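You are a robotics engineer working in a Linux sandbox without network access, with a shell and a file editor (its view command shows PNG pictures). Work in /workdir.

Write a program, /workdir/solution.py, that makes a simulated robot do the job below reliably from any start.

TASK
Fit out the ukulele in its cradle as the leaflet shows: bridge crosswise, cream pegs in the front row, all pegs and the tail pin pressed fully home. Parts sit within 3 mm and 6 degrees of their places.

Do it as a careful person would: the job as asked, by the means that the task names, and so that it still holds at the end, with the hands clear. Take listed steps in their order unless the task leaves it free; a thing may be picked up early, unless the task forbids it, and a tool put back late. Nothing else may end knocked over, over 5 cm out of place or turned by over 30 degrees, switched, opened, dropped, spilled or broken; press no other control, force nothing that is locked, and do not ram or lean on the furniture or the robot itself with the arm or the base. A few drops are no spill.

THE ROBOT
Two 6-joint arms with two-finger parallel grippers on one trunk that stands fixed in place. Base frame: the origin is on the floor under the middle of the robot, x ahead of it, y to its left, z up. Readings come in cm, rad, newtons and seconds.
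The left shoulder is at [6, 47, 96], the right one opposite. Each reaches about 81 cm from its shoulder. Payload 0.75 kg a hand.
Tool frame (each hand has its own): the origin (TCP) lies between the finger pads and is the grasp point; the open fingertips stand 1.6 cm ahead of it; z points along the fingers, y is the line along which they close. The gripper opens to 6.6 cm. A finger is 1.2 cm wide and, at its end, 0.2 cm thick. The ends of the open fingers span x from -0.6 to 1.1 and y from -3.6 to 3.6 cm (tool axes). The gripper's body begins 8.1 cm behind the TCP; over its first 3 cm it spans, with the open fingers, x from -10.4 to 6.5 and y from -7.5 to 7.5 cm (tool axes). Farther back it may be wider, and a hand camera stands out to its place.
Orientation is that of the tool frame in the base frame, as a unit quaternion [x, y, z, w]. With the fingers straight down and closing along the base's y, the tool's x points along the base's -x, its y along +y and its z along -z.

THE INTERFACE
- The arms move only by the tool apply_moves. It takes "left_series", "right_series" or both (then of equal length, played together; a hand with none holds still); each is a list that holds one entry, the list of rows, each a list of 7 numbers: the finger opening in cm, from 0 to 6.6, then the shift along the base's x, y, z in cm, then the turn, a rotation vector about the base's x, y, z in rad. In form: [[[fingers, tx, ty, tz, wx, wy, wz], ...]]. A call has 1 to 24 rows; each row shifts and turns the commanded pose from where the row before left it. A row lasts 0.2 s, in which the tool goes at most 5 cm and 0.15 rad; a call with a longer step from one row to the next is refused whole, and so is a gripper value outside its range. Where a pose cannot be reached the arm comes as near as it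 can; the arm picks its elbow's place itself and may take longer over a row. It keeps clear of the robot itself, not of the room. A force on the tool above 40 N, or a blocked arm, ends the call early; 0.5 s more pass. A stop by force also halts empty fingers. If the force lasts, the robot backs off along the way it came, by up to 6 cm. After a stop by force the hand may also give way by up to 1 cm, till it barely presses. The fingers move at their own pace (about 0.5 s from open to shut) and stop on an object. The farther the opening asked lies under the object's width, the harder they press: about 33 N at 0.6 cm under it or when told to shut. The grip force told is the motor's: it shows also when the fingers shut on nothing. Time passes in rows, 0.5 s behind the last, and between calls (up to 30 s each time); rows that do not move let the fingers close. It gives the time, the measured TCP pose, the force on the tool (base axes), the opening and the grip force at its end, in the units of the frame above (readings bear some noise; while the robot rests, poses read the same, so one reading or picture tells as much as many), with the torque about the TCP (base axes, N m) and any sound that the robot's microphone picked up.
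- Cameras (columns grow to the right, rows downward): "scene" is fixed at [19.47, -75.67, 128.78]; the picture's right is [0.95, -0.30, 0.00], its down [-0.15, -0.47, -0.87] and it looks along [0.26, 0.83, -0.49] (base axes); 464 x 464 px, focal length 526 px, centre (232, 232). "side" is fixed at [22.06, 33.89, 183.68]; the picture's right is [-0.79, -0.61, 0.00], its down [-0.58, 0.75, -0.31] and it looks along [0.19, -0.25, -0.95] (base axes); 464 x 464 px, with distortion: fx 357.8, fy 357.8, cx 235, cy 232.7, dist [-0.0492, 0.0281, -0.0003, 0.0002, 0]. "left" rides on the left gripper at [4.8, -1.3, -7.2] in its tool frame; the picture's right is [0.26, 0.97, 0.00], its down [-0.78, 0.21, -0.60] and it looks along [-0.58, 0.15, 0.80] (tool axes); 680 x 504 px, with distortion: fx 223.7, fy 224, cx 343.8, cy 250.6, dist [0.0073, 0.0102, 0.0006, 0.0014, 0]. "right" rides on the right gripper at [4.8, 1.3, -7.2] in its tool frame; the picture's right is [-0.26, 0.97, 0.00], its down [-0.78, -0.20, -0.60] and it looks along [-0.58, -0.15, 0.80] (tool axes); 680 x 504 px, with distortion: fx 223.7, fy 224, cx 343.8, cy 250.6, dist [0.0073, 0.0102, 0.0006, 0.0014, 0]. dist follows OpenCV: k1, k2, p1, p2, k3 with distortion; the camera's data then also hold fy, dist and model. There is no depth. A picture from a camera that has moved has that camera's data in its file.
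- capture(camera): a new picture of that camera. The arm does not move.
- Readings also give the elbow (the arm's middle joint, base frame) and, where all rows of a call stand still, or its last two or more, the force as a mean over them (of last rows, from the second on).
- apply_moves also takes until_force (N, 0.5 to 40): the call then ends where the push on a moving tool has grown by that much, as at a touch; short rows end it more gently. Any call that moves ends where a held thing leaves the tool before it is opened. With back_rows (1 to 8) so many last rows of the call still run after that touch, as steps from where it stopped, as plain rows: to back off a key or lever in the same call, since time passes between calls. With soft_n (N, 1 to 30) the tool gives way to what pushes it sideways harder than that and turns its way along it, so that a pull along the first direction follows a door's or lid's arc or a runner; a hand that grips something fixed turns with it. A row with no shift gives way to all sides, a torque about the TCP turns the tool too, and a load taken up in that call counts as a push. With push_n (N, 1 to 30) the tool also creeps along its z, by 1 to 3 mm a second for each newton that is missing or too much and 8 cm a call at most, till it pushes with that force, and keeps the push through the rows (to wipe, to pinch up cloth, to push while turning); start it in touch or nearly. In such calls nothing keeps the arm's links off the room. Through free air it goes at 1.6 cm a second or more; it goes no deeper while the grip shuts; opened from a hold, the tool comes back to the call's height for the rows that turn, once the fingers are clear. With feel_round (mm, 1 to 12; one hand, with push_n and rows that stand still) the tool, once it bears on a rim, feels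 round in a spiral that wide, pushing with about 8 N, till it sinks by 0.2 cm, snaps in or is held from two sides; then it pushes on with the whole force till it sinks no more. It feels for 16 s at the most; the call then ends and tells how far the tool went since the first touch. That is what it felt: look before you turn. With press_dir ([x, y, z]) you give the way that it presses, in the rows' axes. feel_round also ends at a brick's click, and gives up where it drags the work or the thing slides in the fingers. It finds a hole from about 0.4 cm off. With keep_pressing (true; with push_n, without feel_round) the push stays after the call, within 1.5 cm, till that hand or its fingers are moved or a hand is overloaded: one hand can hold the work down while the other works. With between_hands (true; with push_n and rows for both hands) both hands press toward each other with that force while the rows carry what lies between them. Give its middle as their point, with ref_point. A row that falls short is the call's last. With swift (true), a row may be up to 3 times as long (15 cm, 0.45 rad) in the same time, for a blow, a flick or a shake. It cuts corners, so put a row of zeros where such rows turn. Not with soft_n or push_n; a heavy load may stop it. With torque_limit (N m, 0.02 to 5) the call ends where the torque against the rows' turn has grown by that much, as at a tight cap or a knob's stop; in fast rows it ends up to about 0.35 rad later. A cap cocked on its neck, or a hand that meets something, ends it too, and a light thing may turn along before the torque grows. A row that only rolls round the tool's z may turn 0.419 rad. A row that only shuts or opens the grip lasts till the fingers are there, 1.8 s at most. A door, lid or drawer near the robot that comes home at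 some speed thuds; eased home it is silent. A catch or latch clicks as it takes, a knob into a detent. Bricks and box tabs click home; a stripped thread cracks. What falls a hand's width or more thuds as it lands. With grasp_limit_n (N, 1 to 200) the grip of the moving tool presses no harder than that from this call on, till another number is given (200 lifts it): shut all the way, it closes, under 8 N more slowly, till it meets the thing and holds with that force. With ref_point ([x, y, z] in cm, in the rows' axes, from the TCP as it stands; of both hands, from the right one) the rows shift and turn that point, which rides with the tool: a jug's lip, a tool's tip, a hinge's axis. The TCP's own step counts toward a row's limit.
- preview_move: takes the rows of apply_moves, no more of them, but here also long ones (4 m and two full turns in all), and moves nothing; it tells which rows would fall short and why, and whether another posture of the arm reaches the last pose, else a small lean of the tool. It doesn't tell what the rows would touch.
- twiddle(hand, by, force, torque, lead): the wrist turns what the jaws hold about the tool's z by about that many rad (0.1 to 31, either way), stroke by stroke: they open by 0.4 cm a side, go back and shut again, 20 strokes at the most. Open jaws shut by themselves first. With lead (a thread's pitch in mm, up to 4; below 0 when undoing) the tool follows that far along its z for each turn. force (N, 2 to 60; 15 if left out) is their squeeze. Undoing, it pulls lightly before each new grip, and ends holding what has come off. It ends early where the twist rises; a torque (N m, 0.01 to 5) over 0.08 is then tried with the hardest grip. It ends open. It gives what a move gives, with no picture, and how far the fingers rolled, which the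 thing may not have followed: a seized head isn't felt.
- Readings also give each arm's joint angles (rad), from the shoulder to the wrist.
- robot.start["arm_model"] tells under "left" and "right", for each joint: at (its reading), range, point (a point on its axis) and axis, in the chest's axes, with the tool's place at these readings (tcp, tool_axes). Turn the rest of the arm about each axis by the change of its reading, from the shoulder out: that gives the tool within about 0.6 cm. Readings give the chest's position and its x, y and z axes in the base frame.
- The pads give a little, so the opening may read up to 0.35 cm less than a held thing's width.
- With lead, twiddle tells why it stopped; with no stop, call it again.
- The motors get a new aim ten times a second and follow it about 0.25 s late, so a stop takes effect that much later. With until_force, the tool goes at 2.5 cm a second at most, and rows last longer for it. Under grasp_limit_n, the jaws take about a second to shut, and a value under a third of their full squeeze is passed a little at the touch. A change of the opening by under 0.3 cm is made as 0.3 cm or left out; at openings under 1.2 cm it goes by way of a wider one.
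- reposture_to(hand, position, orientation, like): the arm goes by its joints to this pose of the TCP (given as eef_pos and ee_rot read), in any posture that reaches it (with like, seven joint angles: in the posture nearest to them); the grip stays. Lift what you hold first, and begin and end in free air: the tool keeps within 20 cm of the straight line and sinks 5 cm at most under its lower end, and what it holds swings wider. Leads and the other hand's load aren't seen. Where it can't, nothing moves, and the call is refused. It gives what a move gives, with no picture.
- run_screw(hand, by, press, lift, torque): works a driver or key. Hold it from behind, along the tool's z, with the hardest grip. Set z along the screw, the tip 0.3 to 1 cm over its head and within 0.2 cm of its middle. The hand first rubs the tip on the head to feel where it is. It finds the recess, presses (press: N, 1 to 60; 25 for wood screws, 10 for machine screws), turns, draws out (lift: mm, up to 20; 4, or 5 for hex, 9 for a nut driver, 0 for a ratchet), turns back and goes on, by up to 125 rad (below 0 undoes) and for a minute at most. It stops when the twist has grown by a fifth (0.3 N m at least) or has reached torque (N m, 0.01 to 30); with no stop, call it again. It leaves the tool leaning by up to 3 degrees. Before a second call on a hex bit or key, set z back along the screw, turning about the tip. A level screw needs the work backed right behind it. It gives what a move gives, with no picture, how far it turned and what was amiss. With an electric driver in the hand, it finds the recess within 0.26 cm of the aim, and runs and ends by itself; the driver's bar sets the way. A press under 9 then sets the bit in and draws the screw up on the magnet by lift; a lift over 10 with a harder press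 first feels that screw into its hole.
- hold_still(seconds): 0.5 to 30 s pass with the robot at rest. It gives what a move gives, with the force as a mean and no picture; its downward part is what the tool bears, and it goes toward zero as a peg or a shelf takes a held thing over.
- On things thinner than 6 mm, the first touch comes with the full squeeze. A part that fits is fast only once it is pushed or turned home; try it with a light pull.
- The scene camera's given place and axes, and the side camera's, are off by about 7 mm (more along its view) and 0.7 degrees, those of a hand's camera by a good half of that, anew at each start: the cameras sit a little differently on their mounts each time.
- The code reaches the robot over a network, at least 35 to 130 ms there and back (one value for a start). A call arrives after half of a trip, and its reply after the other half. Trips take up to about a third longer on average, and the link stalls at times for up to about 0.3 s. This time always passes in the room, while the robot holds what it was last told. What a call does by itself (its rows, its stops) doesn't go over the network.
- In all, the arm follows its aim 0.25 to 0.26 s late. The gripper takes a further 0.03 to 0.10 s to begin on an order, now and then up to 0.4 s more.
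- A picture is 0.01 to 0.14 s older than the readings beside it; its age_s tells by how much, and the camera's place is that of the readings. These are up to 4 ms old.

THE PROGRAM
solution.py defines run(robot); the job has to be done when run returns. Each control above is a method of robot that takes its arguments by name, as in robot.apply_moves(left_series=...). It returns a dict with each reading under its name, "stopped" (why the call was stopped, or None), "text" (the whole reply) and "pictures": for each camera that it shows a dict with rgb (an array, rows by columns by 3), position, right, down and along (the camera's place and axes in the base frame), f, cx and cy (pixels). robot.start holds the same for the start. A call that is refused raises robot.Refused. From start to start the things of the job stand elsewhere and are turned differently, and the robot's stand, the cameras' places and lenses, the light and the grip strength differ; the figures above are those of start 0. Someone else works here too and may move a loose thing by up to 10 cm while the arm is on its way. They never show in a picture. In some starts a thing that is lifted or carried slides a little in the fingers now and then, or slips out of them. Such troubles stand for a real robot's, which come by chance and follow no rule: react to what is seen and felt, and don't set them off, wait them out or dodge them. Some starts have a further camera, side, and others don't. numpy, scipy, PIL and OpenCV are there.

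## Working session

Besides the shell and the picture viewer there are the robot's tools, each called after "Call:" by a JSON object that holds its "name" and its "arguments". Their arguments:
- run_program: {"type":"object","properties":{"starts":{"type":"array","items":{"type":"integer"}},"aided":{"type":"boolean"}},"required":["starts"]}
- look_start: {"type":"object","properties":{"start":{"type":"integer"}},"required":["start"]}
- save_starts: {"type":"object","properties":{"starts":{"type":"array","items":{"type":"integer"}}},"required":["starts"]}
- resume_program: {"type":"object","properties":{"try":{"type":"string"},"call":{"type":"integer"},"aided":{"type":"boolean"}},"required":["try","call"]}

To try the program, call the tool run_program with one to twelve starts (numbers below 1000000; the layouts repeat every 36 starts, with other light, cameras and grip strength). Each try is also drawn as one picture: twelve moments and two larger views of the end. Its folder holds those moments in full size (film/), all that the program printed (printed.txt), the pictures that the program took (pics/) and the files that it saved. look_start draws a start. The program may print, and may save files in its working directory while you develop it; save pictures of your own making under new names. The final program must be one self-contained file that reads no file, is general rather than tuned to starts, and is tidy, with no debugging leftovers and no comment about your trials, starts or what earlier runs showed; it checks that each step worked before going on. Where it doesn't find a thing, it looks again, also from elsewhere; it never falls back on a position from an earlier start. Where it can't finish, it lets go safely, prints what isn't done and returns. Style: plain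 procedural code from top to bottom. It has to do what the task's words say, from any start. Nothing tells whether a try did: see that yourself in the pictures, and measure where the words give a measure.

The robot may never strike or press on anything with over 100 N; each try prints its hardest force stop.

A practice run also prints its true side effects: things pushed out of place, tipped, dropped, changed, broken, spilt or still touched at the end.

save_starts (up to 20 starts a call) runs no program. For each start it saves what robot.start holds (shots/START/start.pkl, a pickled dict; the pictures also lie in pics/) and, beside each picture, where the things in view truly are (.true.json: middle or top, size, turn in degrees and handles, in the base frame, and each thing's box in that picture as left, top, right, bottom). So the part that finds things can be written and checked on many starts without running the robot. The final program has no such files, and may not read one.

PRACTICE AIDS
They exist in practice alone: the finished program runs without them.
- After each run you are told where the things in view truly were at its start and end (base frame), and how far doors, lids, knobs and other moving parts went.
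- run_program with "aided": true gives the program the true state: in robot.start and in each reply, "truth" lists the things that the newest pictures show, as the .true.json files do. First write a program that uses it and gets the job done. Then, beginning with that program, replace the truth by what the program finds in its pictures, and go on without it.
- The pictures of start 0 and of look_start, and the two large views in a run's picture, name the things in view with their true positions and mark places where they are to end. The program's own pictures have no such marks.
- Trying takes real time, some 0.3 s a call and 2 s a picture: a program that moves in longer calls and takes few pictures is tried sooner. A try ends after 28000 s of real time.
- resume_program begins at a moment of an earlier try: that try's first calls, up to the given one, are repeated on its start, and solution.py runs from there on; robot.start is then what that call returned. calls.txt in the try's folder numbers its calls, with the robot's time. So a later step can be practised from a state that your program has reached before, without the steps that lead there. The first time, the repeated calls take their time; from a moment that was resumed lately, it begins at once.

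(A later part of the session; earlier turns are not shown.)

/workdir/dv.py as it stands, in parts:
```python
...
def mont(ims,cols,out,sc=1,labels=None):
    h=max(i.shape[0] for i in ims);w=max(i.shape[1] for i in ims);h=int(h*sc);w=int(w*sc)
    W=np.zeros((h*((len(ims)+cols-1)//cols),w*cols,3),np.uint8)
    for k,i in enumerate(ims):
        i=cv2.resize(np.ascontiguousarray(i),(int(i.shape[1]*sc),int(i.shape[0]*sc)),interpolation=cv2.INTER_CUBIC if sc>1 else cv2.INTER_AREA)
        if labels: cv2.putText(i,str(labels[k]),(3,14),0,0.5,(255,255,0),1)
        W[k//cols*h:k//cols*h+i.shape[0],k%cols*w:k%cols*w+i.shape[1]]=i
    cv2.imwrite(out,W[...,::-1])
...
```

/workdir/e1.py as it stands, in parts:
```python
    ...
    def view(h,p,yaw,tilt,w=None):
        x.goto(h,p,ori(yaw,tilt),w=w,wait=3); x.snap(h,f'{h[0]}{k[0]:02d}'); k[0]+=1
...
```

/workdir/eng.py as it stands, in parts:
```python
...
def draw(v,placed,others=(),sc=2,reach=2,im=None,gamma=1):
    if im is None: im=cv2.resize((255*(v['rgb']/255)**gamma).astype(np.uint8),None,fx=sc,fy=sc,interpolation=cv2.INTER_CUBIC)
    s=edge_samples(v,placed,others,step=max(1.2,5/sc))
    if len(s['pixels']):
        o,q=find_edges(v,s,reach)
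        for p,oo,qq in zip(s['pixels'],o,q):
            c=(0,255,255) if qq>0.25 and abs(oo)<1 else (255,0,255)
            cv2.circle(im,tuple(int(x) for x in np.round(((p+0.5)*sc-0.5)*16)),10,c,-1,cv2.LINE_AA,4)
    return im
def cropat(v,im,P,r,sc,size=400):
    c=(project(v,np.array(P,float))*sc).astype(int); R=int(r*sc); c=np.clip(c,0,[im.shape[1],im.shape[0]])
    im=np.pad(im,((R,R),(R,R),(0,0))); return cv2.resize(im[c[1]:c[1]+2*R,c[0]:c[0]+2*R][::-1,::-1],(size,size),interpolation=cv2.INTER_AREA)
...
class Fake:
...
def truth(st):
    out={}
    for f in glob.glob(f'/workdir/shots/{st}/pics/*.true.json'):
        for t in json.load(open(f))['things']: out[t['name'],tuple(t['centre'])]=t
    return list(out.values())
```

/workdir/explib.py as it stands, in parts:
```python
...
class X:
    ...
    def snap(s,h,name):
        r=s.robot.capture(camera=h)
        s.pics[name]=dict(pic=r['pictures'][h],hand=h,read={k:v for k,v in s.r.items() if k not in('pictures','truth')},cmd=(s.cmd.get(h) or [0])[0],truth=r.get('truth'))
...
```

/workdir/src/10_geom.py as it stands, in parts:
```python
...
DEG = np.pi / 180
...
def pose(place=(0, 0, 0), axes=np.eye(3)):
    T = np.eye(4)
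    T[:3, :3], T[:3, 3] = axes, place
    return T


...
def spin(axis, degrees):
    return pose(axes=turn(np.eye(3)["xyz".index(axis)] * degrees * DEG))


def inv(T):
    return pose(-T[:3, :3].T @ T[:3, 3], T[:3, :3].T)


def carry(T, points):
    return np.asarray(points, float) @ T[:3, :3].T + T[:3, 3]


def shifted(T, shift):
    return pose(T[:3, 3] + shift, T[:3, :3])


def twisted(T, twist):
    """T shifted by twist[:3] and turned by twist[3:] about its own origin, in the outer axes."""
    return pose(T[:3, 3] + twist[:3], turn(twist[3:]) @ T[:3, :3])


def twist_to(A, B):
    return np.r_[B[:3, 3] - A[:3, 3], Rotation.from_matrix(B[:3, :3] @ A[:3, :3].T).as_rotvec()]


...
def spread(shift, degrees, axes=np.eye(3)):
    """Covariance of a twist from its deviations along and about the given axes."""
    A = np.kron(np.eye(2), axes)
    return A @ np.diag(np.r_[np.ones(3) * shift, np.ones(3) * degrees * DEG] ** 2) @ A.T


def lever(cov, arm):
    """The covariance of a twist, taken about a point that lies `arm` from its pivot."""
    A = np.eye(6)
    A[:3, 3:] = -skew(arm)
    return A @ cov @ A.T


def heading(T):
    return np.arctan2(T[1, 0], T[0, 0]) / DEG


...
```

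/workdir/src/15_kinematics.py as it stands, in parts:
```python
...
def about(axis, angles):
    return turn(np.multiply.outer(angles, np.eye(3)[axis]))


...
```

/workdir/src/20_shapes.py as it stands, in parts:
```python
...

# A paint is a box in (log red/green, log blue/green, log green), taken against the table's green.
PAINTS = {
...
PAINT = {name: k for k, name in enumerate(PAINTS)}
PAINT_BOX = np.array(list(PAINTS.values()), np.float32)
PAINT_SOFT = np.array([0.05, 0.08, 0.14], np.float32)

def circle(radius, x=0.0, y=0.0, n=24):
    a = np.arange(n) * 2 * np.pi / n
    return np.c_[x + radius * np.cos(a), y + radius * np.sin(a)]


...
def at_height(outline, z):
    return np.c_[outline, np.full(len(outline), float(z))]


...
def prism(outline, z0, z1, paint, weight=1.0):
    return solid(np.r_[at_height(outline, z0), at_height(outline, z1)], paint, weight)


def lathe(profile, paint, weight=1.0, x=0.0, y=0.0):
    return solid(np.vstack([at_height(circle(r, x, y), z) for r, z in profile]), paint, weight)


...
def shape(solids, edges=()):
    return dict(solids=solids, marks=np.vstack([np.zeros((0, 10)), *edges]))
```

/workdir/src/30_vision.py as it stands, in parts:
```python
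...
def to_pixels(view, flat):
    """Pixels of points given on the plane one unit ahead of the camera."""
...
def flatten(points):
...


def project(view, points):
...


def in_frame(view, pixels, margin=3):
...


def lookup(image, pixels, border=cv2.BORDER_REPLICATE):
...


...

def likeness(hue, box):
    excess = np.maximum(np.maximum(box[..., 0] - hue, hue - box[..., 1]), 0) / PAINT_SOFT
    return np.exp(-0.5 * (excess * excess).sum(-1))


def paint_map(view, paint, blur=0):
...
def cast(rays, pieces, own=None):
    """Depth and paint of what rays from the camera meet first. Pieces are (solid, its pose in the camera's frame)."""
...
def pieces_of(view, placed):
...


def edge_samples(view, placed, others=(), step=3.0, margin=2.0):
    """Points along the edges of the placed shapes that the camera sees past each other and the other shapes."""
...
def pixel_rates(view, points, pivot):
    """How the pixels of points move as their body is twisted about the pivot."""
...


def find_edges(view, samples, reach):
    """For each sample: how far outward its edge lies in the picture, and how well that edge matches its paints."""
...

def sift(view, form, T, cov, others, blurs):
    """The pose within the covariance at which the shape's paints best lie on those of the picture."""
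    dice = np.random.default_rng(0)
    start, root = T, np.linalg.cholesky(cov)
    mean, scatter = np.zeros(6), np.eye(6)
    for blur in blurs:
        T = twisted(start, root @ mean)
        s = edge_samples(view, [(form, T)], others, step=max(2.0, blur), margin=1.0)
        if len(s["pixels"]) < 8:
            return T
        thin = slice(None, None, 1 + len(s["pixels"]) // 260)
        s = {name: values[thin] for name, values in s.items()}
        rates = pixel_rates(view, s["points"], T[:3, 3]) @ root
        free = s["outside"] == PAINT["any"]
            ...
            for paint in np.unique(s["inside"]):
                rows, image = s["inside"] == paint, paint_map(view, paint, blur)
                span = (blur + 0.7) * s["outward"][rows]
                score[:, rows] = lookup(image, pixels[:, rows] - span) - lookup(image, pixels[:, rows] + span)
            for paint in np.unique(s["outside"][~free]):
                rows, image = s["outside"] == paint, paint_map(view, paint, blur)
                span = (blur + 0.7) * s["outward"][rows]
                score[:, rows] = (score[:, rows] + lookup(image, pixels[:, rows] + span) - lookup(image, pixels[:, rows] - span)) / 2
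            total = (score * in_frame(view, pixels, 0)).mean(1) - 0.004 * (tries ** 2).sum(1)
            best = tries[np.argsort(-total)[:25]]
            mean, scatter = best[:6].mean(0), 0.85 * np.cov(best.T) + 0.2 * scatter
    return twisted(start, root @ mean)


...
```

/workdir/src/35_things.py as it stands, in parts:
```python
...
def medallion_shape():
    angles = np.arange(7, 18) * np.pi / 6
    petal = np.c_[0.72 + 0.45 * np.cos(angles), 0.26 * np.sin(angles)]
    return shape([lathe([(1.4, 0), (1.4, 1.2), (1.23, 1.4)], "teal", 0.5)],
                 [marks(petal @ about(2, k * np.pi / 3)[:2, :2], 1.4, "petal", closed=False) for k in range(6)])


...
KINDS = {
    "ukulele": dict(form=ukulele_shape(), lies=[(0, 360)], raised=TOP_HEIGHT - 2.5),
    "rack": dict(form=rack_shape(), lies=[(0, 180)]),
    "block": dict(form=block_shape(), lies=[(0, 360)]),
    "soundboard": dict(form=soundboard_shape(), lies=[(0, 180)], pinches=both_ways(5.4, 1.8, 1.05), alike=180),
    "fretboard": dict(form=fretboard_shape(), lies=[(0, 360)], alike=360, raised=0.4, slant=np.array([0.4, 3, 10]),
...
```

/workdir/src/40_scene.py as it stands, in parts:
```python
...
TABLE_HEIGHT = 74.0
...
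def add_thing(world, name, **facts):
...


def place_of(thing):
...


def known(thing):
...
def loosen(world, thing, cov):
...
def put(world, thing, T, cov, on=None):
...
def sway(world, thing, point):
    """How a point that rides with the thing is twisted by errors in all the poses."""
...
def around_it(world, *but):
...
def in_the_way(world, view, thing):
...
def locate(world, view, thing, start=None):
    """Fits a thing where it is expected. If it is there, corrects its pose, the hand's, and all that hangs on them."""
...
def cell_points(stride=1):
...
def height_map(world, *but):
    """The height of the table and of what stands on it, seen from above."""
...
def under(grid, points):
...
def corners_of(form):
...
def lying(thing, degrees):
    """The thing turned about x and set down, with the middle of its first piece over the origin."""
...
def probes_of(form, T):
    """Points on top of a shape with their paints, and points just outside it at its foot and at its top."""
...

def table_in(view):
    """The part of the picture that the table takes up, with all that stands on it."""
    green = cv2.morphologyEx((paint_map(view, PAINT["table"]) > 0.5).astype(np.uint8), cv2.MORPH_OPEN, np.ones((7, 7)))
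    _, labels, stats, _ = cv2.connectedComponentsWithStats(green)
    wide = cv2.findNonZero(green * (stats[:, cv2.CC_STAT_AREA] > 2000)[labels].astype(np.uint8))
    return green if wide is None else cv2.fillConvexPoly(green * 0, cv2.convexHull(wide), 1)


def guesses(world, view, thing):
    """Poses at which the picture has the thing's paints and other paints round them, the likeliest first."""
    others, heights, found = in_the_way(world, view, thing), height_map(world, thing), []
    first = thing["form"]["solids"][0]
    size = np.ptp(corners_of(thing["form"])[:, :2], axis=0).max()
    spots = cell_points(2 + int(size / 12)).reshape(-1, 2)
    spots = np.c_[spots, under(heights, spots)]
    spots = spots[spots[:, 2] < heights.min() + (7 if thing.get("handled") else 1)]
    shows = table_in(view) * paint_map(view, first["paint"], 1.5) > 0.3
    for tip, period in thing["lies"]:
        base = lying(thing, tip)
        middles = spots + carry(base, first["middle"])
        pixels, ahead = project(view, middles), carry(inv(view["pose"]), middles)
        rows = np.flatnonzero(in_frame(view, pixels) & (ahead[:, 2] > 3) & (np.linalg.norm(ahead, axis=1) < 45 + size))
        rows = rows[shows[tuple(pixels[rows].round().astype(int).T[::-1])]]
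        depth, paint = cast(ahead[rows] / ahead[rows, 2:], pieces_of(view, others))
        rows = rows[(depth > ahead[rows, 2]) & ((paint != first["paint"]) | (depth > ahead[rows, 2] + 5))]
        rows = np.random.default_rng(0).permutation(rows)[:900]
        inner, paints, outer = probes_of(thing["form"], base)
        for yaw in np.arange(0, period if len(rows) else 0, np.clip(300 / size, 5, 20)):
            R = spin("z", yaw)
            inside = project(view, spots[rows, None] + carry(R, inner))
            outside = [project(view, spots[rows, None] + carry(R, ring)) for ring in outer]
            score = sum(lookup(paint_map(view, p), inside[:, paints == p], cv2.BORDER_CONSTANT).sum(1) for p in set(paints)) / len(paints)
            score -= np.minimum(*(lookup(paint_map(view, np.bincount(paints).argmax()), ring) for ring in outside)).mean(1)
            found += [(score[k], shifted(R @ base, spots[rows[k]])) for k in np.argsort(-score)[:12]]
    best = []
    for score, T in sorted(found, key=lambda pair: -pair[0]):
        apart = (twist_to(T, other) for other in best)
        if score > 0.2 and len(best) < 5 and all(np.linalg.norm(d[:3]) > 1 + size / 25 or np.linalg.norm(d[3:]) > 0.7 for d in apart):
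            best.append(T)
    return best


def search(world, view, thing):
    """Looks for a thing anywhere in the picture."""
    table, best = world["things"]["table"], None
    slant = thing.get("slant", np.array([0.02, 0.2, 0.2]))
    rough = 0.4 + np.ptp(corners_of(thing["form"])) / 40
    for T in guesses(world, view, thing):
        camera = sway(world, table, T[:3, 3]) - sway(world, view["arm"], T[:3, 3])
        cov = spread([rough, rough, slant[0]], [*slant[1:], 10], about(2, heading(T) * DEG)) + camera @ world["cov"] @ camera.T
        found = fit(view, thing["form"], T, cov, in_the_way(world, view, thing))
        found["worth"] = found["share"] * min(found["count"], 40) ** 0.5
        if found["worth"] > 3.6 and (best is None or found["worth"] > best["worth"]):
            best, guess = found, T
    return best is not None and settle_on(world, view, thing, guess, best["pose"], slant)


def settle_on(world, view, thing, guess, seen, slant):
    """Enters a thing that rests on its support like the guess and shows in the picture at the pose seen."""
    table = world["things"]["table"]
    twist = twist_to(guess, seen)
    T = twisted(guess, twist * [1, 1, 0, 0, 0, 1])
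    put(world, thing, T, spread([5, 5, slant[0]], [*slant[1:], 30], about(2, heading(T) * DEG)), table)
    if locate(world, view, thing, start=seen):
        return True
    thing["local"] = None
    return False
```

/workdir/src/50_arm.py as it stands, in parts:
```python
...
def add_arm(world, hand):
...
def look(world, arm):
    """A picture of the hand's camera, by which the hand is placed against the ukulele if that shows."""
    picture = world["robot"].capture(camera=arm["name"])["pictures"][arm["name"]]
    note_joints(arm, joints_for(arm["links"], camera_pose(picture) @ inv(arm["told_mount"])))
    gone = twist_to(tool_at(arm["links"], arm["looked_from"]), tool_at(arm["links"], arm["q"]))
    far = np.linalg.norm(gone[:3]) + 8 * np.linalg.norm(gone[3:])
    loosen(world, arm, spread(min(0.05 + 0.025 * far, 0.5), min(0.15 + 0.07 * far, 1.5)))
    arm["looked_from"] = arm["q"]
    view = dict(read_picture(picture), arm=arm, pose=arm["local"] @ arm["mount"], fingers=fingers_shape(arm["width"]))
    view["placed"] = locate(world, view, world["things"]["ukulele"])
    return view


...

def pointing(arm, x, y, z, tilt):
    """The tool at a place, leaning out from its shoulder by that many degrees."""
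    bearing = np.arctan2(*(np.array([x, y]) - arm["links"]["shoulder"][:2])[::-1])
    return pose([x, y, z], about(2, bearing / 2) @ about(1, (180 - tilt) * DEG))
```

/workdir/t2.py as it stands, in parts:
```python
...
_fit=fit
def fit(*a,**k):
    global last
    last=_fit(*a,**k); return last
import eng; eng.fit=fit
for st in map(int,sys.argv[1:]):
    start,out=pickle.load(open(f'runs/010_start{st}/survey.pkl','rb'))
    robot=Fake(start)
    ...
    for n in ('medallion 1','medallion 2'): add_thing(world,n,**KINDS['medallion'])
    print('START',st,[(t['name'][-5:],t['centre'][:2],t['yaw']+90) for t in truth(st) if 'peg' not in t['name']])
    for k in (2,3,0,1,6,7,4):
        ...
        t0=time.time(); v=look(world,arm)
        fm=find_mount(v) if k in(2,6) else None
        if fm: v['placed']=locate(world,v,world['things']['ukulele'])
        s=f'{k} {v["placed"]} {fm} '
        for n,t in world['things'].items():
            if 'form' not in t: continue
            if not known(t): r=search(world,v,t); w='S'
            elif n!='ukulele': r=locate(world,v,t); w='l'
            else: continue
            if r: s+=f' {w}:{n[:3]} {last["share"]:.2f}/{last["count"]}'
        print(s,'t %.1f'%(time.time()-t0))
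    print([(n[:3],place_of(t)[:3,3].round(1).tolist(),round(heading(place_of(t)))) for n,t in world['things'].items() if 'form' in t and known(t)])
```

```bash
cd /workdir && python3 - <<'E'
s=open('src/30_vision.py').read()
a=s.index('def sift'); b=s.index('    for blur in blurs:')
s=s[:a]+'''def sift(view, form, T, cov, others, blurs, dice):
    """The pose within the covariance at which the shape's paints best lie on those of the picture."""
    start, root = T, np.linalg.cholesky(cov)
    mean, scatter = np.zeros(6), 2 * np.eye(6)
'''+s[b:]
s=s.replace("- 0.004 * (tries ** 2).sum(1)","- 0.002 * (tries ** 2).sum(1)")
a=s.index('def fit(')
s=s[:a]+'''def snap(view, form, expected, cov, others, T):
    """Draws the shape's edges from pose T onto those of the picture."""
    prior = np.linalg.inv(cov)
    for reach in (5, 3, 2):
        s = edge_samples(view, [(form, T)], others, step=2.5)
        if len(s["pixels"]) < 8:
            return dict(pose=expected, cov=cov, share=0.0, count=0)
        offsets, quality = find_edges(view, s, reach)
        rates = np.einsum("ni,nij->nj", s["outward"], pixel_rates(view, s["points"], T[:3, 3]))
        gone, twist = twist_to(expected, T), np.zeros(6)
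        for scale in np.geomspace(0.6 * reach, 0.22 * reach + 0.1, 6):
            weight = 1.5 * quality * s["weight"] / (1 + ((offsets - rates @ twist) / scale) ** 2) ** 2
            information = prior + (rates.T * weight) @ rates
            twist = np.linalg.solve(information, (rates.T * weight) @ offsets - prior @ gone)
        T = twisted(T, twist)
    good = (quality > 0.25) & (np.abs(offsets - rates @ twist) < 1.0)
    return dict(pose=T, cov=np.linalg.inv(information), share=np.average(good, weights=s["weight"]), count=int(good.sum()))


def fit(view, form, T, cov, others=(), start=None, tries=3):
    """Fits a shape that is expected at T, within cov (start: where it is known to show). Gives its pose,
    that pose's covariance, the share of its visible edges that were found, and their number."""
    best = snap(view, form, T, cov, others, T if start is None else start)
    s = edge_samples(view, [(form, T)], others, step=6)
    if start is not None or len(s["pixels"]) < 4:
        return best
    rates = np.einsum("ni,nij->nj", s["outward"], pixel_rates(view, s["points"], T[:3, 3]))
    doubt = np.sqrt(np.einsum("ni,ij,nj", rates, cov, rates) / len(rates))
    blurs = [blur for blur in (16, 10, 6, 3, 1.5) if blur <= max(1.5, min(doubt, 0.3 * np.ptp(s["pixels"], axis=0).max()))]
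    dice, rough = np.random.default_rng(0), T
    for _ in range(tries):
        rough = sift(view, form, rough, cov, others, blurs, dice)
        best = max(best, snap(view, form, T, cov, others, rough), key=lambda found: found["share"] * found["count"] ** 0.25)
        if best["share"] > 0.75:
            break
    return best


'''
open('src/30_vision.py','w').write(s)
s=open('src/40_scene.py').read()
s=s.replace('''        rows = rows[(depth > ahead[rows, 2]) & ((paint != first["paint"]) | (depth > ahead[rows, 2] + 5))]
''','''        rows = rows[depth > ahead[rows, 2] + np.where(paint == first["paint"], 5, 0)]
''')
s=s.replace('''            score -= np.minimum(*(lookup(paint_map(view, np.bincount(paints).argmax()), ring) for ring in outside)).mean(1)
''','''            score += np.maximum(*(lookup(ground, ring) for ring in outside)).mean(1) - 1
''')
s=s.replace('''    shows = table_in(view) * paint_map(view, first["paint"], 1.5) > 0.3
''','''    shows, ground = paint_map(view, first["paint"], 1.5) > 0.3, ground_in(view, others)
''')
a=s.index('def table_in'); b=s.index('def guesses')
s=s[:a]+'''def ground_in(view, others):
    """Where the picture shows the table, or other things that are known to stand there."""
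    covered = np.zeros(view["rgb"].shape[:2], np.float32)
    for piece, T in pieces_of(view, others):
        points = carry(T, piece["points"])
        if points[:, 2].min() > 0.5:
            cv2.fillConvexPoly(covered, cv2.convexHull(to_pixels(view, flatten(points)).clip(-2000, 2000).astype(np.int32)), 0.7)
    return np.maximum(paint_map(view, PAINT["table"]), covered)


'''+s[b:]
s=s.replace('''        if score > 0.2 and len(best) < 5''','''        if score > 0.25 and len(best) < 5''')
s=s.replace('''in_the_way(world, view, thing))
        found["worth"] = found["share"] * min(found["count"], 40) ** 0.5
        if found["worth"] > 3.6 and (best''','''in_the_way(world, view, thing), tries=1)
        found["worth"] = found["share"] * min(found["count"], 30) / 30
        middle = carry(found["pose"], thing["form"]["solids"][0]["middle"])
        taken = any(np.linalg.norm(carry(P, form["solids"][0]["middle"]) - middle) < 1.2 for form, P in around_it(world, thing))
        if found["worth"] > 0.65 and not taken and (best''')
open('src/40_scene.py','w').write(s)
E
python3 t2.py 0 31 12 26
```

```text
START 0 [('board', [57.1, 50.2], 114.0), ('addle', [44.0, 43.5], 0.0), ('g nut', [44.7, 30.6], -29.0), ('board', [46.8, 6.0], -2.0), ('llion', [38.5, 27.2], 224.0), ('llion', [40.4, 20.6], 245.0), ('l pin', [44.7, -35.5], 0.0)]
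2 False True  S:uku 0.78/562 S:fre 0.98/226 t 4.0
3 True None  S:rac 0.87/109 l:fre 0.98/167 t 1.9
0 True None  S:blo 1.00/143 S:sou 0.93/68 l:fre 0.98/182 S:nut 0.85/29 S:med 0.91/87 t 1.9
1 True None  l:sou 0.72/155 t 0.5
6 True True  l:rac 0.87/144 l:sou 0.83/10 l:fre 0.98/208 t 1.2
7 True None  l:rac 0.90/236 l:blo 0.86/68 l:fre 0.98/124 l:med 0.86/70 S:med 0.85/83 t 0.6
4 True None  l:rac 0.89/230 t 0.3
[('uku', [61.5, 22.7, 77.8], 0), ('rac', [44.7, -25.2, 74.0], 179), ('blo', [44.6, 40.9, 74.0], 0), ('sou', [57.9, 50.7, 74.0], 134), ('fre', [47.0, 6.3, 74.7], -2), ('nut', [45.1, 30.9, 74.0], 151), ('med', [40.8, 20.9, 74.0], 35), ('med', [38.9, 27.6, 74.0], 13)]
START 31 [('board', [64.5, 21.9], 128.0), ('addle', [34.0, 23.5], 0.0), ('g nut', [40.6, 30.8], 92.0), ('board', [34.8, -2.3], 18.0), ('llion', [52.0, 23.8], -58.0), ('llion', [44.8, 23.9], 267.0), ('l pin', [34.7, -55.5], 0.0), (' body', [51.0, -15.7], 0.0)]
2 False True  S:uku 0.87/762 S:sou 0.85/101 S:med 0.88/105 S:med 0.87/69 t 3.8
3 True None  S:blo 0.99/166 S:fre 0.74/159 S:nut 0.72/41 l:med 0.89/69 l:med 0.75/45 t 2.1
0 True None  l:blo 1.00/62 l:sou 0.71/26 l:nut 0.88/29 l:med 0.84/57 l:med 0.82/47 t 0.6
1 False None  l:sou 0.94/133 t 0.9
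6 False True  t 1.2
7 True None  l:blo 0.91/165 l:sou 0.67/14 l:fre 0.67/151 l:nut 0.64/25 l:med 0.78/47 t 0.8
4 True None  S:rac 0.97/204 l:fre 0.86/94 t 0.8
[('uku', [51.6, 2.6, 77.8], -1), ('rac', [34.6, -45.2, 74.0], 179), ('blo', [34.8, 20.9, 74.0], -1), ('sou', [65.4, 21.9, 74.0], 128), ('fre', [35.2, -2.1, 74.6], 17), ('nut', [41.6, 31.1, 74.0], 92), ('med', [45.7, 24.1, 74.0], 57), ('med', [52.9, 23.9, 74.0], 31)]
START 12 [('board', [49.8, 39.8], 7.0), ('addle', [39.0, 28.5], 0.0), ('g nut', [44.1, 16.9], -37.0), ('board', [34.3, -8.7], 0.0), ('llion', [33.4, 15.9], 22.0), ('llion', [43.4, -11.3], 69.0), ('l pin', [39.7, -50.5], 0.0), (' body', [56.0, -10.7], 0.0)]
2 False True  S:uku 0.88/610 S:med 0.92/98 t 2.9
3 True None  S:blo 0.96/210 S:fre 0.81/171 l:med 0.94/32 t 2.9
0 True None  l:blo 0.93/160 S:sou 1.00/153 t 1.7
1 True None  l:sou 0.97/177 t 0.8
6 False True  l:sou 0.94/15 t 1.1
7 True None  l:blo 0.79/131 l:fre 0.73/142 l:med 0.83/60 t 0.9
4 True None  S:rac 1.00/276 l:med 0.75/72 t 1.4
[('uku', [55.9, 7.0, 78.0], 0), ('rac', [39.4, -41.0, 74.2], 0), ('blo', [38.9, 25.2, 74.2], 0), ('sou', [49.8, 39.5, 74.2], 7), ('fre', [34.2, -9.2, 74.8], -1), ('med', [43.2, -11.8, 74.2], 38)]
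START 26 [('board', [63.4, 32.5], 25.0), ('addle', [39.0, 28.5], 0.0), ('g nut', [38.4, 9.3], 16.0), ('board', [34.9, -12.4], 2.0), ('llion', [52.7, 43.1], 221.0), ('llion', [37.4, 3.2], 11.0), ('l pin', [39.7, -50.5], 0.0), (' body', [56.0, -10.7], 0.0)]
2 False True  S:uku 0.87/634 S:sou 0.83/117 S:med 0.91/26 t 3.8
3 True None  S:blo 0.98/207 l:sou 0.67/55 S:fre 0.78/190 S:nut 0.93/26 l:med 0.77/64 t 2.5
0 True None  l:blo 0.92/178 l:sou 0.94/99 l:med 0.76/41 t 1.0
1 True None  l:sou 0.87/131 l:med 0.88/85 t 1.1
6 False True  t 1.1
7 True None  l:blo 0.76/118 l:fre 0.63/149 t 0.9
4 True None  S:rac 1.00/250 l:fre 0.61/76 t 1.1
[('uku', [56.4, 7.5, 77.7], 0), ('rac', [40.0, -40.5, 73.9], 180), ('blo', [39.4, 25.7, 73.9], 0), ('sou', [64.2, 32.7, 73.9], 26), ('fre', [35.3, -12.4, 74.6], 2), ('nut', [34.8, -3.5, 73.9], 2), ('med', [53.3, 43.4, 73.9], 11)]
```

```bash
cd /workdir && sed -i 's/^        print(s,.*/&\n        if k in (3,6,7): ims.append(draw(v,around_it(world),[(v["fingers"],arm["local"])],sc=1)[::-1,::-1])/; s/^import eng;/ims=[]\nimport eng;/' t2.py && echo "mont(ims,3,'v/a.png',0.9)" >> t2.py && python3 t2.py 12 26 >/dev/null
```

```text
(no output)
```

View /workdir/v/a.png

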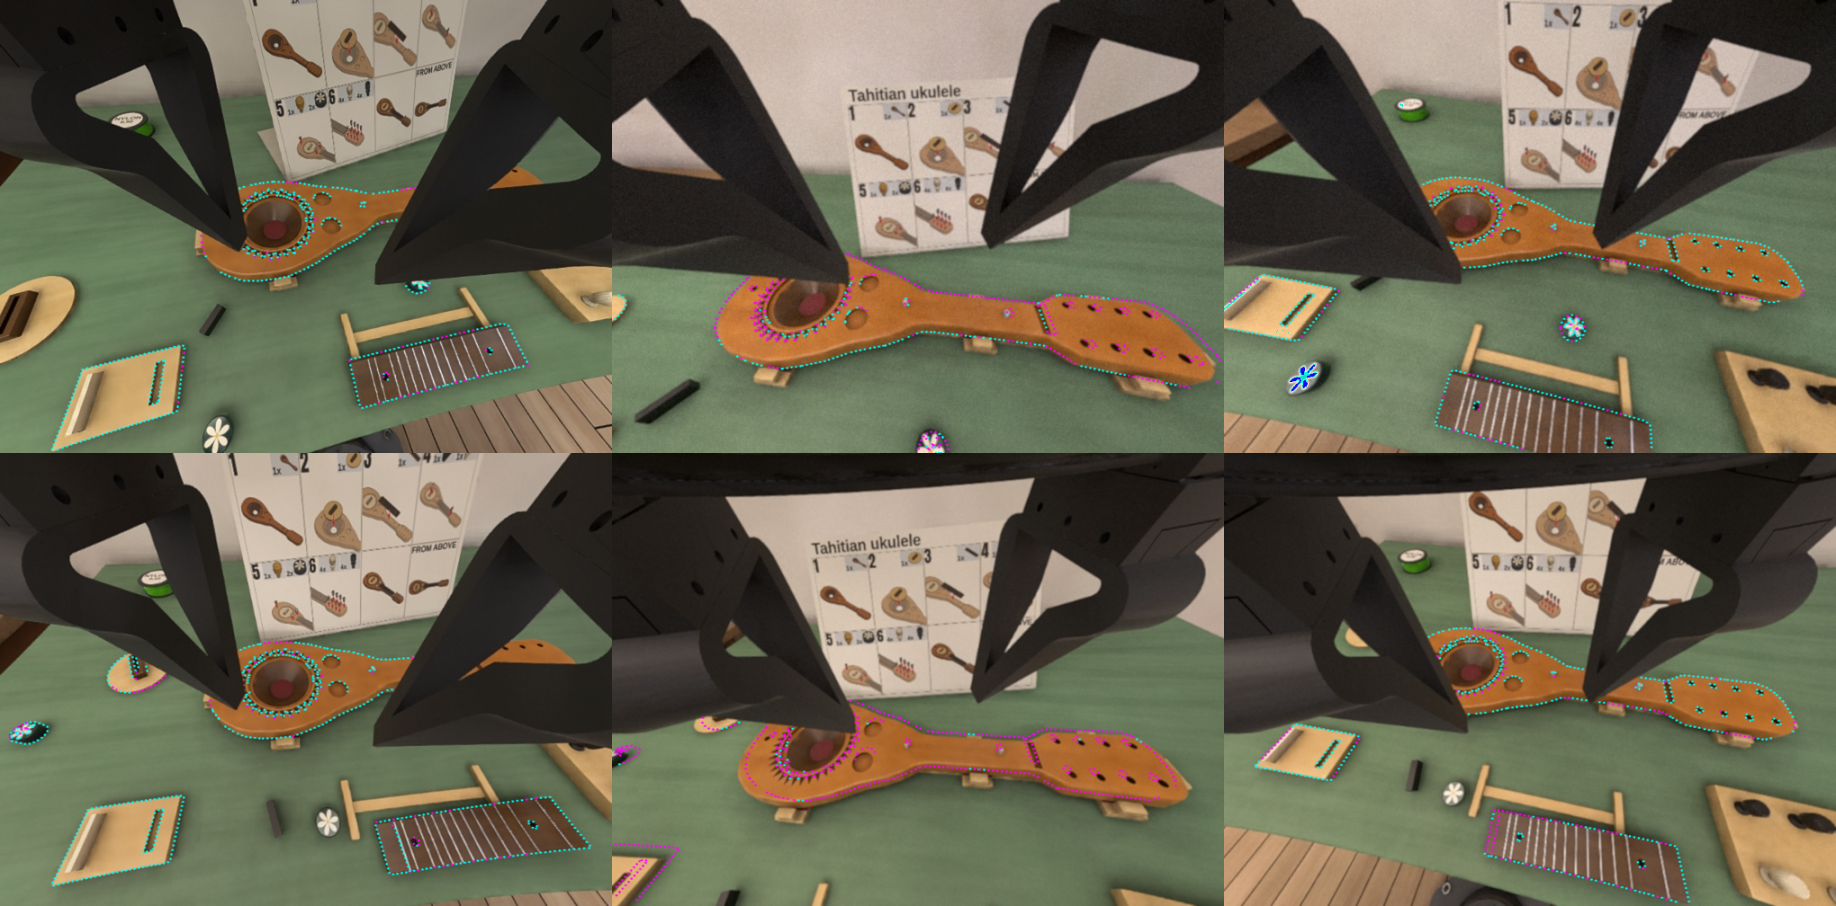

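```bash
cd /workdir && python3 - <<'E'
s=open('src/40_scene.py').read()
a=s.index('def guesses'); b=s.index('def settle_on')
s=s[:a]+'''def guesses(world, view, thing, heights):
    """Poses at which the picture has the thing's paints and the ground round them, the likeliest first."""
    others, found = in_the_way(world, view, thing), []
    first = thing["form"]["solids"][0]
    size = np.ptp(corners_of(thing["form"])[:, :2], axis=0).max()
    spots = cell_points(2 + int(size / 12)).reshape(-1, 2)
    spots = np.c_[spots, under(heights, spots)]
    spots = spots[spots[:, 2] < heights.min() + (7 if thing.get("handled") else 1)]
    ground, bare = ground_in(view, others), paint_map(view, PAINT["table"])
    shows = cv2.dilate(paint_map(view, first["paint"], 1.5), np.ones((9, 9))) * (1 - bare) > 0.3
    for tip, period in thing["lies"]:
        base = lying(thing, tip)
        middles = spots + carry(base, first["middle"])
        pixels, ahead = project(view, middles), carry(inv(view["pose"]), middles)
        rows = np.flatnonzero(in_frame(view, pixels) & (ahead[:, 2] > 3) & (np.linalg.norm(ahead, axis=1) < 45 + size))
        rows = rows[shows[tuple(pixels[rows].round().astype(int).T[::-1])]]
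        depth, paint = cast(ahead[rows] / ahead[rows, 2:], pieces_of(view, others))
        rows = rows[depth > ahead[rows, 2] + np.where(paint == first["paint"], 5, 0)][:30000]
        if not len(rows):
            continue
        clear = lookup(ground, project(view, spots[rows, None] + at_height(circle(min(size / 2 + 1, 8), n=12), 0))).mean(1)
        rows = np.random.default_rng(0).permutation(rows[clear >= min(0.5, clear.max() - 0.2)])[:1200]
        inner, paints, outer = probes_of(thing["form"], base)
        for yaw in np.arange(0, period, np.clip(300 / size, 5, 20)):
            R = spin("z", yaw)
            inside = project(view, spots[rows, None] + carry(R, inner))
            outside = [project(view, spots[rows, None] + carry(R, ring)) for ring in outer]
            score = sum(lookup(paint_map(view, p), inside[:, paints == p], cv2.BORDER_CONSTANT).sum(1) for p in set(paints)) / len(paints)
            score += np.maximum(*(lookup(ground, ring) for ring in outside)).mean(1) - lookup(bare, inside).mean(1)
            found += [(score[k], shifted(R @ base, spots[rows[k]])) for k in np.argsort(-score)[:12]]
    best = []
    for score, T in sorted(found, key=lambda pair: -pair[0]):
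        apart = (twist_to(T, other) for other in best)
        if score > 0.8 and len(best) < 6 and all(np.linalg.norm(d[:3]) > 1 + size / 25 or np.linalg.norm(d[3:]) > 0.7 for d in apart):
            best.append(T)
    return best


def search(world, view, thing):
    """Looks for a thing anywhere in the picture."""
    table, heights, best = world["things"]["table"], height_map(world, thing), None
    slant = thing.get("slant", np.array([0.02, 0.2, 0.2]))
    rough = 0.4 + np.ptp(corners_of(thing["form"])) / 40
    for T in guesses(world, view, thing, heights):
        camera = sway(world, table, T[:3, 3]) - sway(world, view["arm"], T[:3, 3])
        cov = spread([rough, rough, slant[0]], [*slant[1:], 10], about(2, heading(T) * DEG)) + camera @ world["cov"] @ camera.T
        found = fit(view, thing["form"], T, cov, in_the_way(world, view, thing), tries=1)
        found["worth"] = found["share"] * min(found["count"], 30) / 30
        middle = carry(found["pose"], thing["form"]["solids"][0]["middle"])
        if found["worth"] > 0.65 and under(heights, middle) < middle[2] and (best is None or found["worth"] > best["worth"]):
            best, guess = found, T
    return best is not None and settle_on(world, view, thing, guess, best["pose"], slant)


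'''+s[b:]
open('src/40_scene.py','w').write(s)
s=open('src/50_arm.py').read()
a=s.index('    view["placed"] = locate'); b=s.index('def pointing')
s=s[:a]+'''    if arm["mount"] is arm["told_mount"]:
        find_mount(world, view)
    view["placed"] = locate(world, view, world["things"]["ukulele"])
    return view


def find_mount(world, view):
    """Places the camera on its hand by the fingers in its picture."""
    arm = view["arm"]
    found = fit(dict(view, pose=arm["told_mount"]), view["fingers"], np.eye(4), lever(spread(0.35, 0.4), -arm["told_mount"][:3, 3]))
    if found["share"] > 0.7:
        arm["mount"] = inv(found["pose"]) @ arm["told_mount"]
        view["pose"] = arm["local"] @ arm["mount"]
        loosen(world, arm, spread(0.4, 0.4))


'''+s[b:]
open('src/50_arm.py','w').write(s)
s=open('t2.py').read()
s=s.replace("fm=find_mount(v) if k in(2,6) else None","fm=arm['mount'] is not arm['told_mount']").replace("        if fm: v['placed']=locate(world,v,world['things']['ukulele'])\n","")
s=s.replace("    print('START'","    TR=truth(st)\n    if 0: print('START'")
s=s.replace("    print([(n[:3],place_of(t)[:3,3].round(1).tolist(),round(heading(place_of(t)))) for n,t in world['things'].items() if 'form' in t and known(t)])",
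"""    for n,t in world['things'].items():
        c=[x for x in TR if n.split()[0] in x['name']]
        if c and 'form' in t and n!='ukulele':
            if not known(t): print(n,'MISSING',end='; '); continue
            T=place_of(t); x=min(c,key=lambda x:np.linalg.norm(T[:2,3]-x['centre'][:2])); per=t['lies'][0][1]
            print(n[:3],(T[:2,3]-x['centre'][:2]).round(1),round((heading(T)-x['yaw']-90+per/2)%per-per/2),end='; ')
    print()""")
open('t2.py','w').write(s)
E
python3 t2.py 0 31 12 26
```

```text
2 False True  S:uku 0.78/562 S:rac 0.91/105 S:fre 0.97/225 t 4.3
3 True True  l:rac 0.87/109 l:fre 0.99/171 t 1.6
0 True True  S:blo 1.00/143 S:sou 0.96/65 l:fre 0.98/181 S:med 0.91/87 t 2.2
1 True True  l:sou 0.79/164 t 0.6
6 True True  l:rac 0.88/145 l:sou 0.92/11 l:fre 0.97/205 t 1.4
7 True True  l:rac 0.91/237 l:blo 0.86/68 l:fre 0.98/124 l:med 0.86/70 t 0.6
4 True True  l:rac 0.94/244 l:fre 0.89/67 t 0.7
sou [0.2 0.5] -5; fre [0.  0.3] 0; nut MISSING; med [0.1 0.2] -30; medallion 2 MISSING; 
2 False True  S:uku 0.87/762 S:sou 0.74/86 S:med 0.88/105 S:med 0.88/70 t 3.3
3 True True  S:blo 0.99/166 S:fre 0.74/159 l:med 0.89/69 l:med 0.76/46 t 1.9
0 True True  l:blo 1.00/62 l:sou 0.56/23 S:nut 0.91/30 l:med 0.87/59 l:med 0.80/46 t 0.8
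1 False True  l:sou 0.94/133 t 0.4
6 True True  l:sou 0.55/27 l:med 0.79/79 l:med 0.74/48 t 1.0
7 True True  l:blo 0.91/165 l:sou 0.58/14 l:fre 0.67/152 l:nut 0.64/25 l:med 0.81/49 t 0.6
4 True True  S:rac 0.97/204 l:fre 0.83/90 t 0.9
sou [ 0.6 -0. ] -2; fre [0.  0.3] -1; nut [0.8 0.4] 0; med [0.6 0.2] 30; med [0.6 0.1] 29; 
2 False True  S:uku 0.88/609 S:sou 0.69/79 S:med 0.89/95 t 3.5
3 True True  S:rac 0.89/42 S:blo 0.96/210 l:sou 0.63/94 S:fre 0.82/173 l:med 0.91/28 t 2.4
0 True True  l:blo 0.92/159 l:sou 0.57/88 S:nut 0.88/35 t 0.8
1 True True  l:sou 0.56/96 t 0.4
6 True True  l:sou 1.00/19 l:med 0.92/51 t 0.7
7 True True  l:rac 0.97/115 l:blo 0.79/130 l:fre 0.69/134 l:med 0.87/64 t 0.5
4 True True  l:rac 1.00/276 l:med 0.77/74 t 0.6
sou [-0.1  0.2] -10; fre [ 0.1 -0.3] -180; nut [-2.1 38.6] 39; med [-0.  -0.3] 30; medallion 2 MISSING; 
2 False True  S:uku 0.88/634 S:sou 0.83/116 S:med 0.94/27 t 3.4
3 True True  S:blo 0.98/207 l:sou 0.67/54 S:fre 0.77/189 S:nut 0.76/31 l:med 0.77/64 t 2.1
0 True True  l:blo 0.93/179 l:sou 0.95/100 l:nut 0.72/28 l:med 0.76/41 t 0.8
1 True True  l:sou 0.90/134 l:med 0.88/85 t 0.6
6 True True  l:blo 0.53/44 l:med 0.80/14 t 1.0
7 True True  l:blo 0.76/117 l:fre 0.65/155 t 1.3
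4 True True  S:rac 1.00/250 l:fre 0.56/71 t 1.2
sou [0.5 0.1] 1; fre [-0. -0.] -1; nut [0.1 0.2] -3; med [0.4 0.2] -30; medallion 2 MISSING; 
```

```bash
cd /workdir && cat > t3.py <<'E'
from eng import *
import eng
ims=[]
for st,ks,name in ((12,(2,3),'nut'),(26,(2,3),'medallion'),(0,(2,3),'medallion'),(0,(2,3),'nut')):
    start,out=pickle.load(open(f'runs/010_start{st}/survey.pkl','rb'))
    robot=Fake(start)
    world=dict(robot=robot,things={},cov=np.zeros((0,0)))
    put(world,add_thing(world,'table'),pose([50,0,TABLE_HEIGHT]),spread([0,0,.5],0))
    world['arms']=[add_arm(world,h) for h in('left','right')]
    u=add_thing(world,'ukulele',**KINDS['ukulele']); t=add_thing(world,name,**KINDS[name])
    for k in ks:
        h,q,w,p=out[k]; arm=world['things'][h]; arm['width']=w; robot.next=p
        v=look(world,arm)
        if not known(u): search(world,v,u)
    print([x['centre'] for x in truth(st) if name in x['name']])
    G=guesses(world,v,t,height_map(world,t)); im=None
    for T in G:
        f=fit(v,t['form'],T,spread([.5,.5,.1],[.5,.5,10]),in_the_way(world,v,t),tries=1); print('  ',T[:3,3].round(1),round(heading(T)),'%.2f'%f['share'],f['count'])
    for x in truth(st):
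        if name in x['name']:
            T=shifted(spin('z',x['yaw']+90),x['centre'][:2]+[74]); f=fit(v,t['form'],T,spread([.7,.7,.1],[.5,.5,30]),in_the_way(world,v,t)); print('  true','%.2f'%f['share'],f['count'])
            ims.append(cropat(v,draw(v,[(t['form'],f['pose'])],sc=6),T[:3,3],35,6,300))
mont(ims,6,'v/a.png')
E
sed -i 's/np.uint8),None,fx=sc/np.uint8),None,fx=sc/; s/(255\*(v\[.rgb.\]\/255)\*\*gamma).astype/(255*(v["rgb"]\/255)**gamma).clip(0,255).astype/' eng.py; python3 t3.py
```

```text
[[44.1, 16.9, 74.9]]
   [43.8 16.2 74.1] 140 0.57 23
   [ 34.2 -18.6  74.1] 160 0.51 27
   [ 43.4 -12.6  74.1] 100 0.33 3
   [34.2  0.2 74.1] 0 0.50 24
   [ 43.4 -11.4  74.1] 60 0.44 7
   [ 41.8 -28.2  74.1] 0 0.00 0
  true 0.50 20
[[52.7, 43.1, 74.7], [37.4, 3.2, 74.7]]
   [52.2 40.6 74. ] 40 0.79 65
   [ 42.6 -28.2  74. ] 40 0.02 1
   [ 41.  -28.2  74. ] 40 0.03 3
  true 0.82 68
  true 0.78 59
[[38.5, 27.2, 74.7], [40.4, 20.6, 74.7]]
   [45.  30.6 74. ] 0 0.06 10
   [43.8 31.  74. ] 0 0.06 10
  true 0.83 103
  true 0.87 82
[[44.7, 30.6, 74.9]]
   [45. 31. 74.] 160 0.48 30
   [45.1 30.6 74.4] 160 0.43 26
   [ 46.6 -12.6  74. ] 0 0.00 0
   [ 47.  -12.5  74.4] 0 0.06 1
   [ 46.6 -12.6  74. ] 60 0.00 0
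   [45.  32.3 74.4] 0 0.43 26
  true 0.48 30
```

View /workdir/v/a.png

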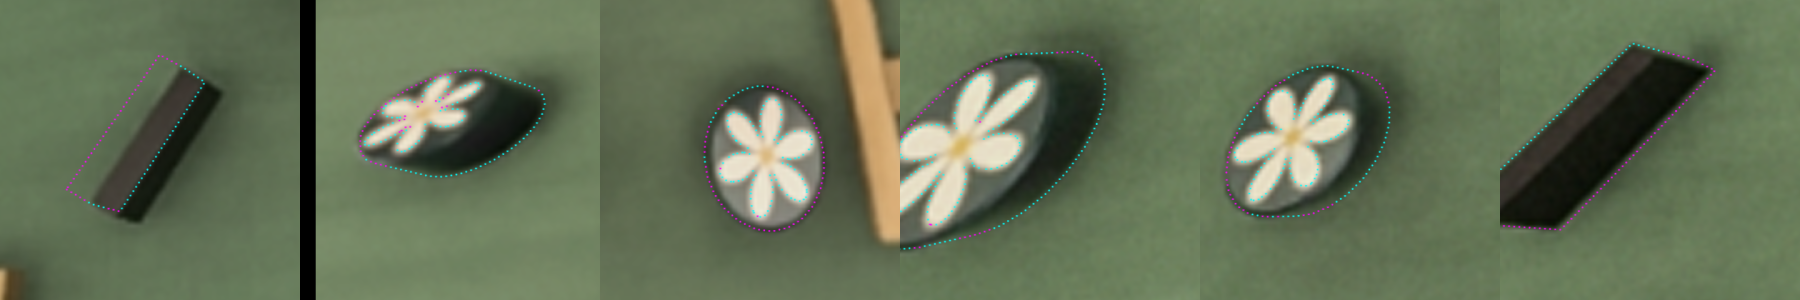

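```bash
cd /workdir && python3 - <<'E'
s=open('src/20_shapes.py').read()
a=s.index('# A paint is'); b=s.index('PAINT_SOFT')
s=s[:a]+'''# A paint is a box in (log red/green, log blue/green, log green), taken against the table's green. Glossy paints have a second box.
PAINTS = {
    "table": [[(-0.09, 0.09), (-0.12, 0.12), (-0.85, 0.45)]],
    "orange": [[(0.46, 0.72), (-0.75, -0.03), (-0.62, 0.35)]],
    "wood": [[(0.31, 0.44), (-0.32, -0.04), (-0.40, 0.55)]],
    "cream": [[(0.18, 0.33), (-0.02, 0.25), (-0.45, 0.90)]],
    "brown": [[(0.30, 0.62), (-0.35, 0.15), (-1.50, -0.35)], [(0.28, 0.45), (0.03, 0.25), (-0.80, -0.10)]],
    "black": [[(-0.15, 0.60), (-0.45, 0.45), (-4.00, -0.85)]],
    "ebony": [[(-0.15, 0.45), (-0.30, 0.50), (-4.00, -1.00)], [(0.13, 0.32), (0.08, 0.32), (-1.00, -0.25)]],
    "ink": [[(-0.10, 1.60), (-1.60, 0.45), (-4.00, -0.55)]],
    "brass": [[(0.30, 0.85), (-2.20, -0.62), (-1.20, 0.80)]],
    "teal": [[(-0.35, 0.12), (-0.15, 0.35), (-2.50, -0.70)], [(0.05, 0.22), (0.12, 0.32), (-0.90, 0.15)]],
    "petal": [[(0.12, 0.30), (0.02, 0.30), (0.35, 1.20)]],
    "any": [[(-9, 9), (-9, 9), (-9, 9)]],
}
PAINT = {name: k for k, name in enumerate(PAINTS)}
PAINT_BOX = np.array([[boxes[0], boxes[-1]] for boxes in PAINTS.values()], np.float32)
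'''+s[b:]
open('src/20_shapes.py','w').write(s)
s=open('src/30_vision.py').read()
s=s.replace('''def likeness(hue, box):
    excess = np.maximum(np.maximum(box[..., 0] - hue, hue - box[..., 1]), 0) / PAINT_SOFT
    return np.exp(-0.5 * (excess * excess).sum(-1))''','''def likeness(hue, boxes):
    excess = [np.maximum(np.maximum(boxes[..., k, :, 0] - hue, hue - boxes[..., k, :, 1]), 0) / PAINT_SOFT for k in (0, 1)]
    return np.exp(-0.5 * np.minimum(*(np.einsum("...i,...i", e, e) for e in excess)))''')
open('src/30_vision.py','w').write(s)
s=open('src/35_things.py').read()
s=s.replace('''shape([lathe([(1.4, 0), (1.4, 1.2), (1.23, 1.4)], "teal", 0.5)],''','''shape([prism(circle(0.9), 1.3, 1.401, "petal", 0), lathe([(1.4, 0), (1.4, 1.2), (1.23, 1.4)], "teal", 0.5)],''')
open('src/35_things.py','w').write(s)
E
sed -i 's/print(s,.t %.1f.%(time.time()-t0))/print(s.replace("True","T"))/' t2.py; python3 t2.py 0 31 12 26 | grep -v '^[0-9] [TF]* [TF]*$' | sed 's/ l:[a-z]* [0-9.]*\/[0-9]*//g'
```

```text
2 False T  S:uku 0.78/562 S:rac 0.91/105 S:fre 0.98/226
3 T T  S:nut 0.97/60 S:med 0.91/88 S:med 0.91/118
0 T T  S:blo 1.00/143 S:sou 0.93/64
1 T T 
6 T T 
7 T T 
4 T T 
sou [0.2 0.5] 46; fre [0.1 0.3] 0; nut [0.  0.3] 1; med [0.1 0.2] -30; med [0.1 0.3] 30; 
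2 False T  S:uku 0.87/762 S:sou 0.74/85 S:med 0.90/108 S:med 0.88/71
3 T T  S:blo 0.99/166 S:fre 0.82/179 S:nut 0.86/49
0 T T 
1 False T 
6 T T 
7 T T 
4 T T  S:rac 0.97/204
sou [0.5 0. ] -2; fre [-0.   0.4] 180; nut [0.7 0.4] 0; med [0.5 0.2] 30; med [0.6 0.1] 29; 
2 False T  S:uku 0.88/609 S:sou 0.70/81 S:nut 0.81/42 S:med 0.92/97
3 T T  S:rac 0.85/41 S:blo 0.96/210 S:fre 0.85/180 S:med 0.87/83
0 T T 
1 T T 
6 T T 
7 T T 
4 T T 
sou [-0.1  0.2] -11; fre [ 0.1 -0.3] 0; nut [-0.1 -0.2] 0; med [-0.  -0.3] -30; med [-0.2 -0.3] 30; 
2 False T  S:uku 0.88/634 S:sou 0.85/119
3 T T  S:blo 0.98/207 S:fre 0.81/196 S:nut 0.82/47 S:med 0.81/65
0 T T  S:med 0.78/43
1 T T 
6 T T 
7 T T 
4 T T  S:rac 1.00/250
sou [0.5 0.1] 1; fre [-0.  -0.1] -1; nut [ -3.9 -11.4] -14; med [0.  0.1] 29; med [0.4 0.2] -30; 
```

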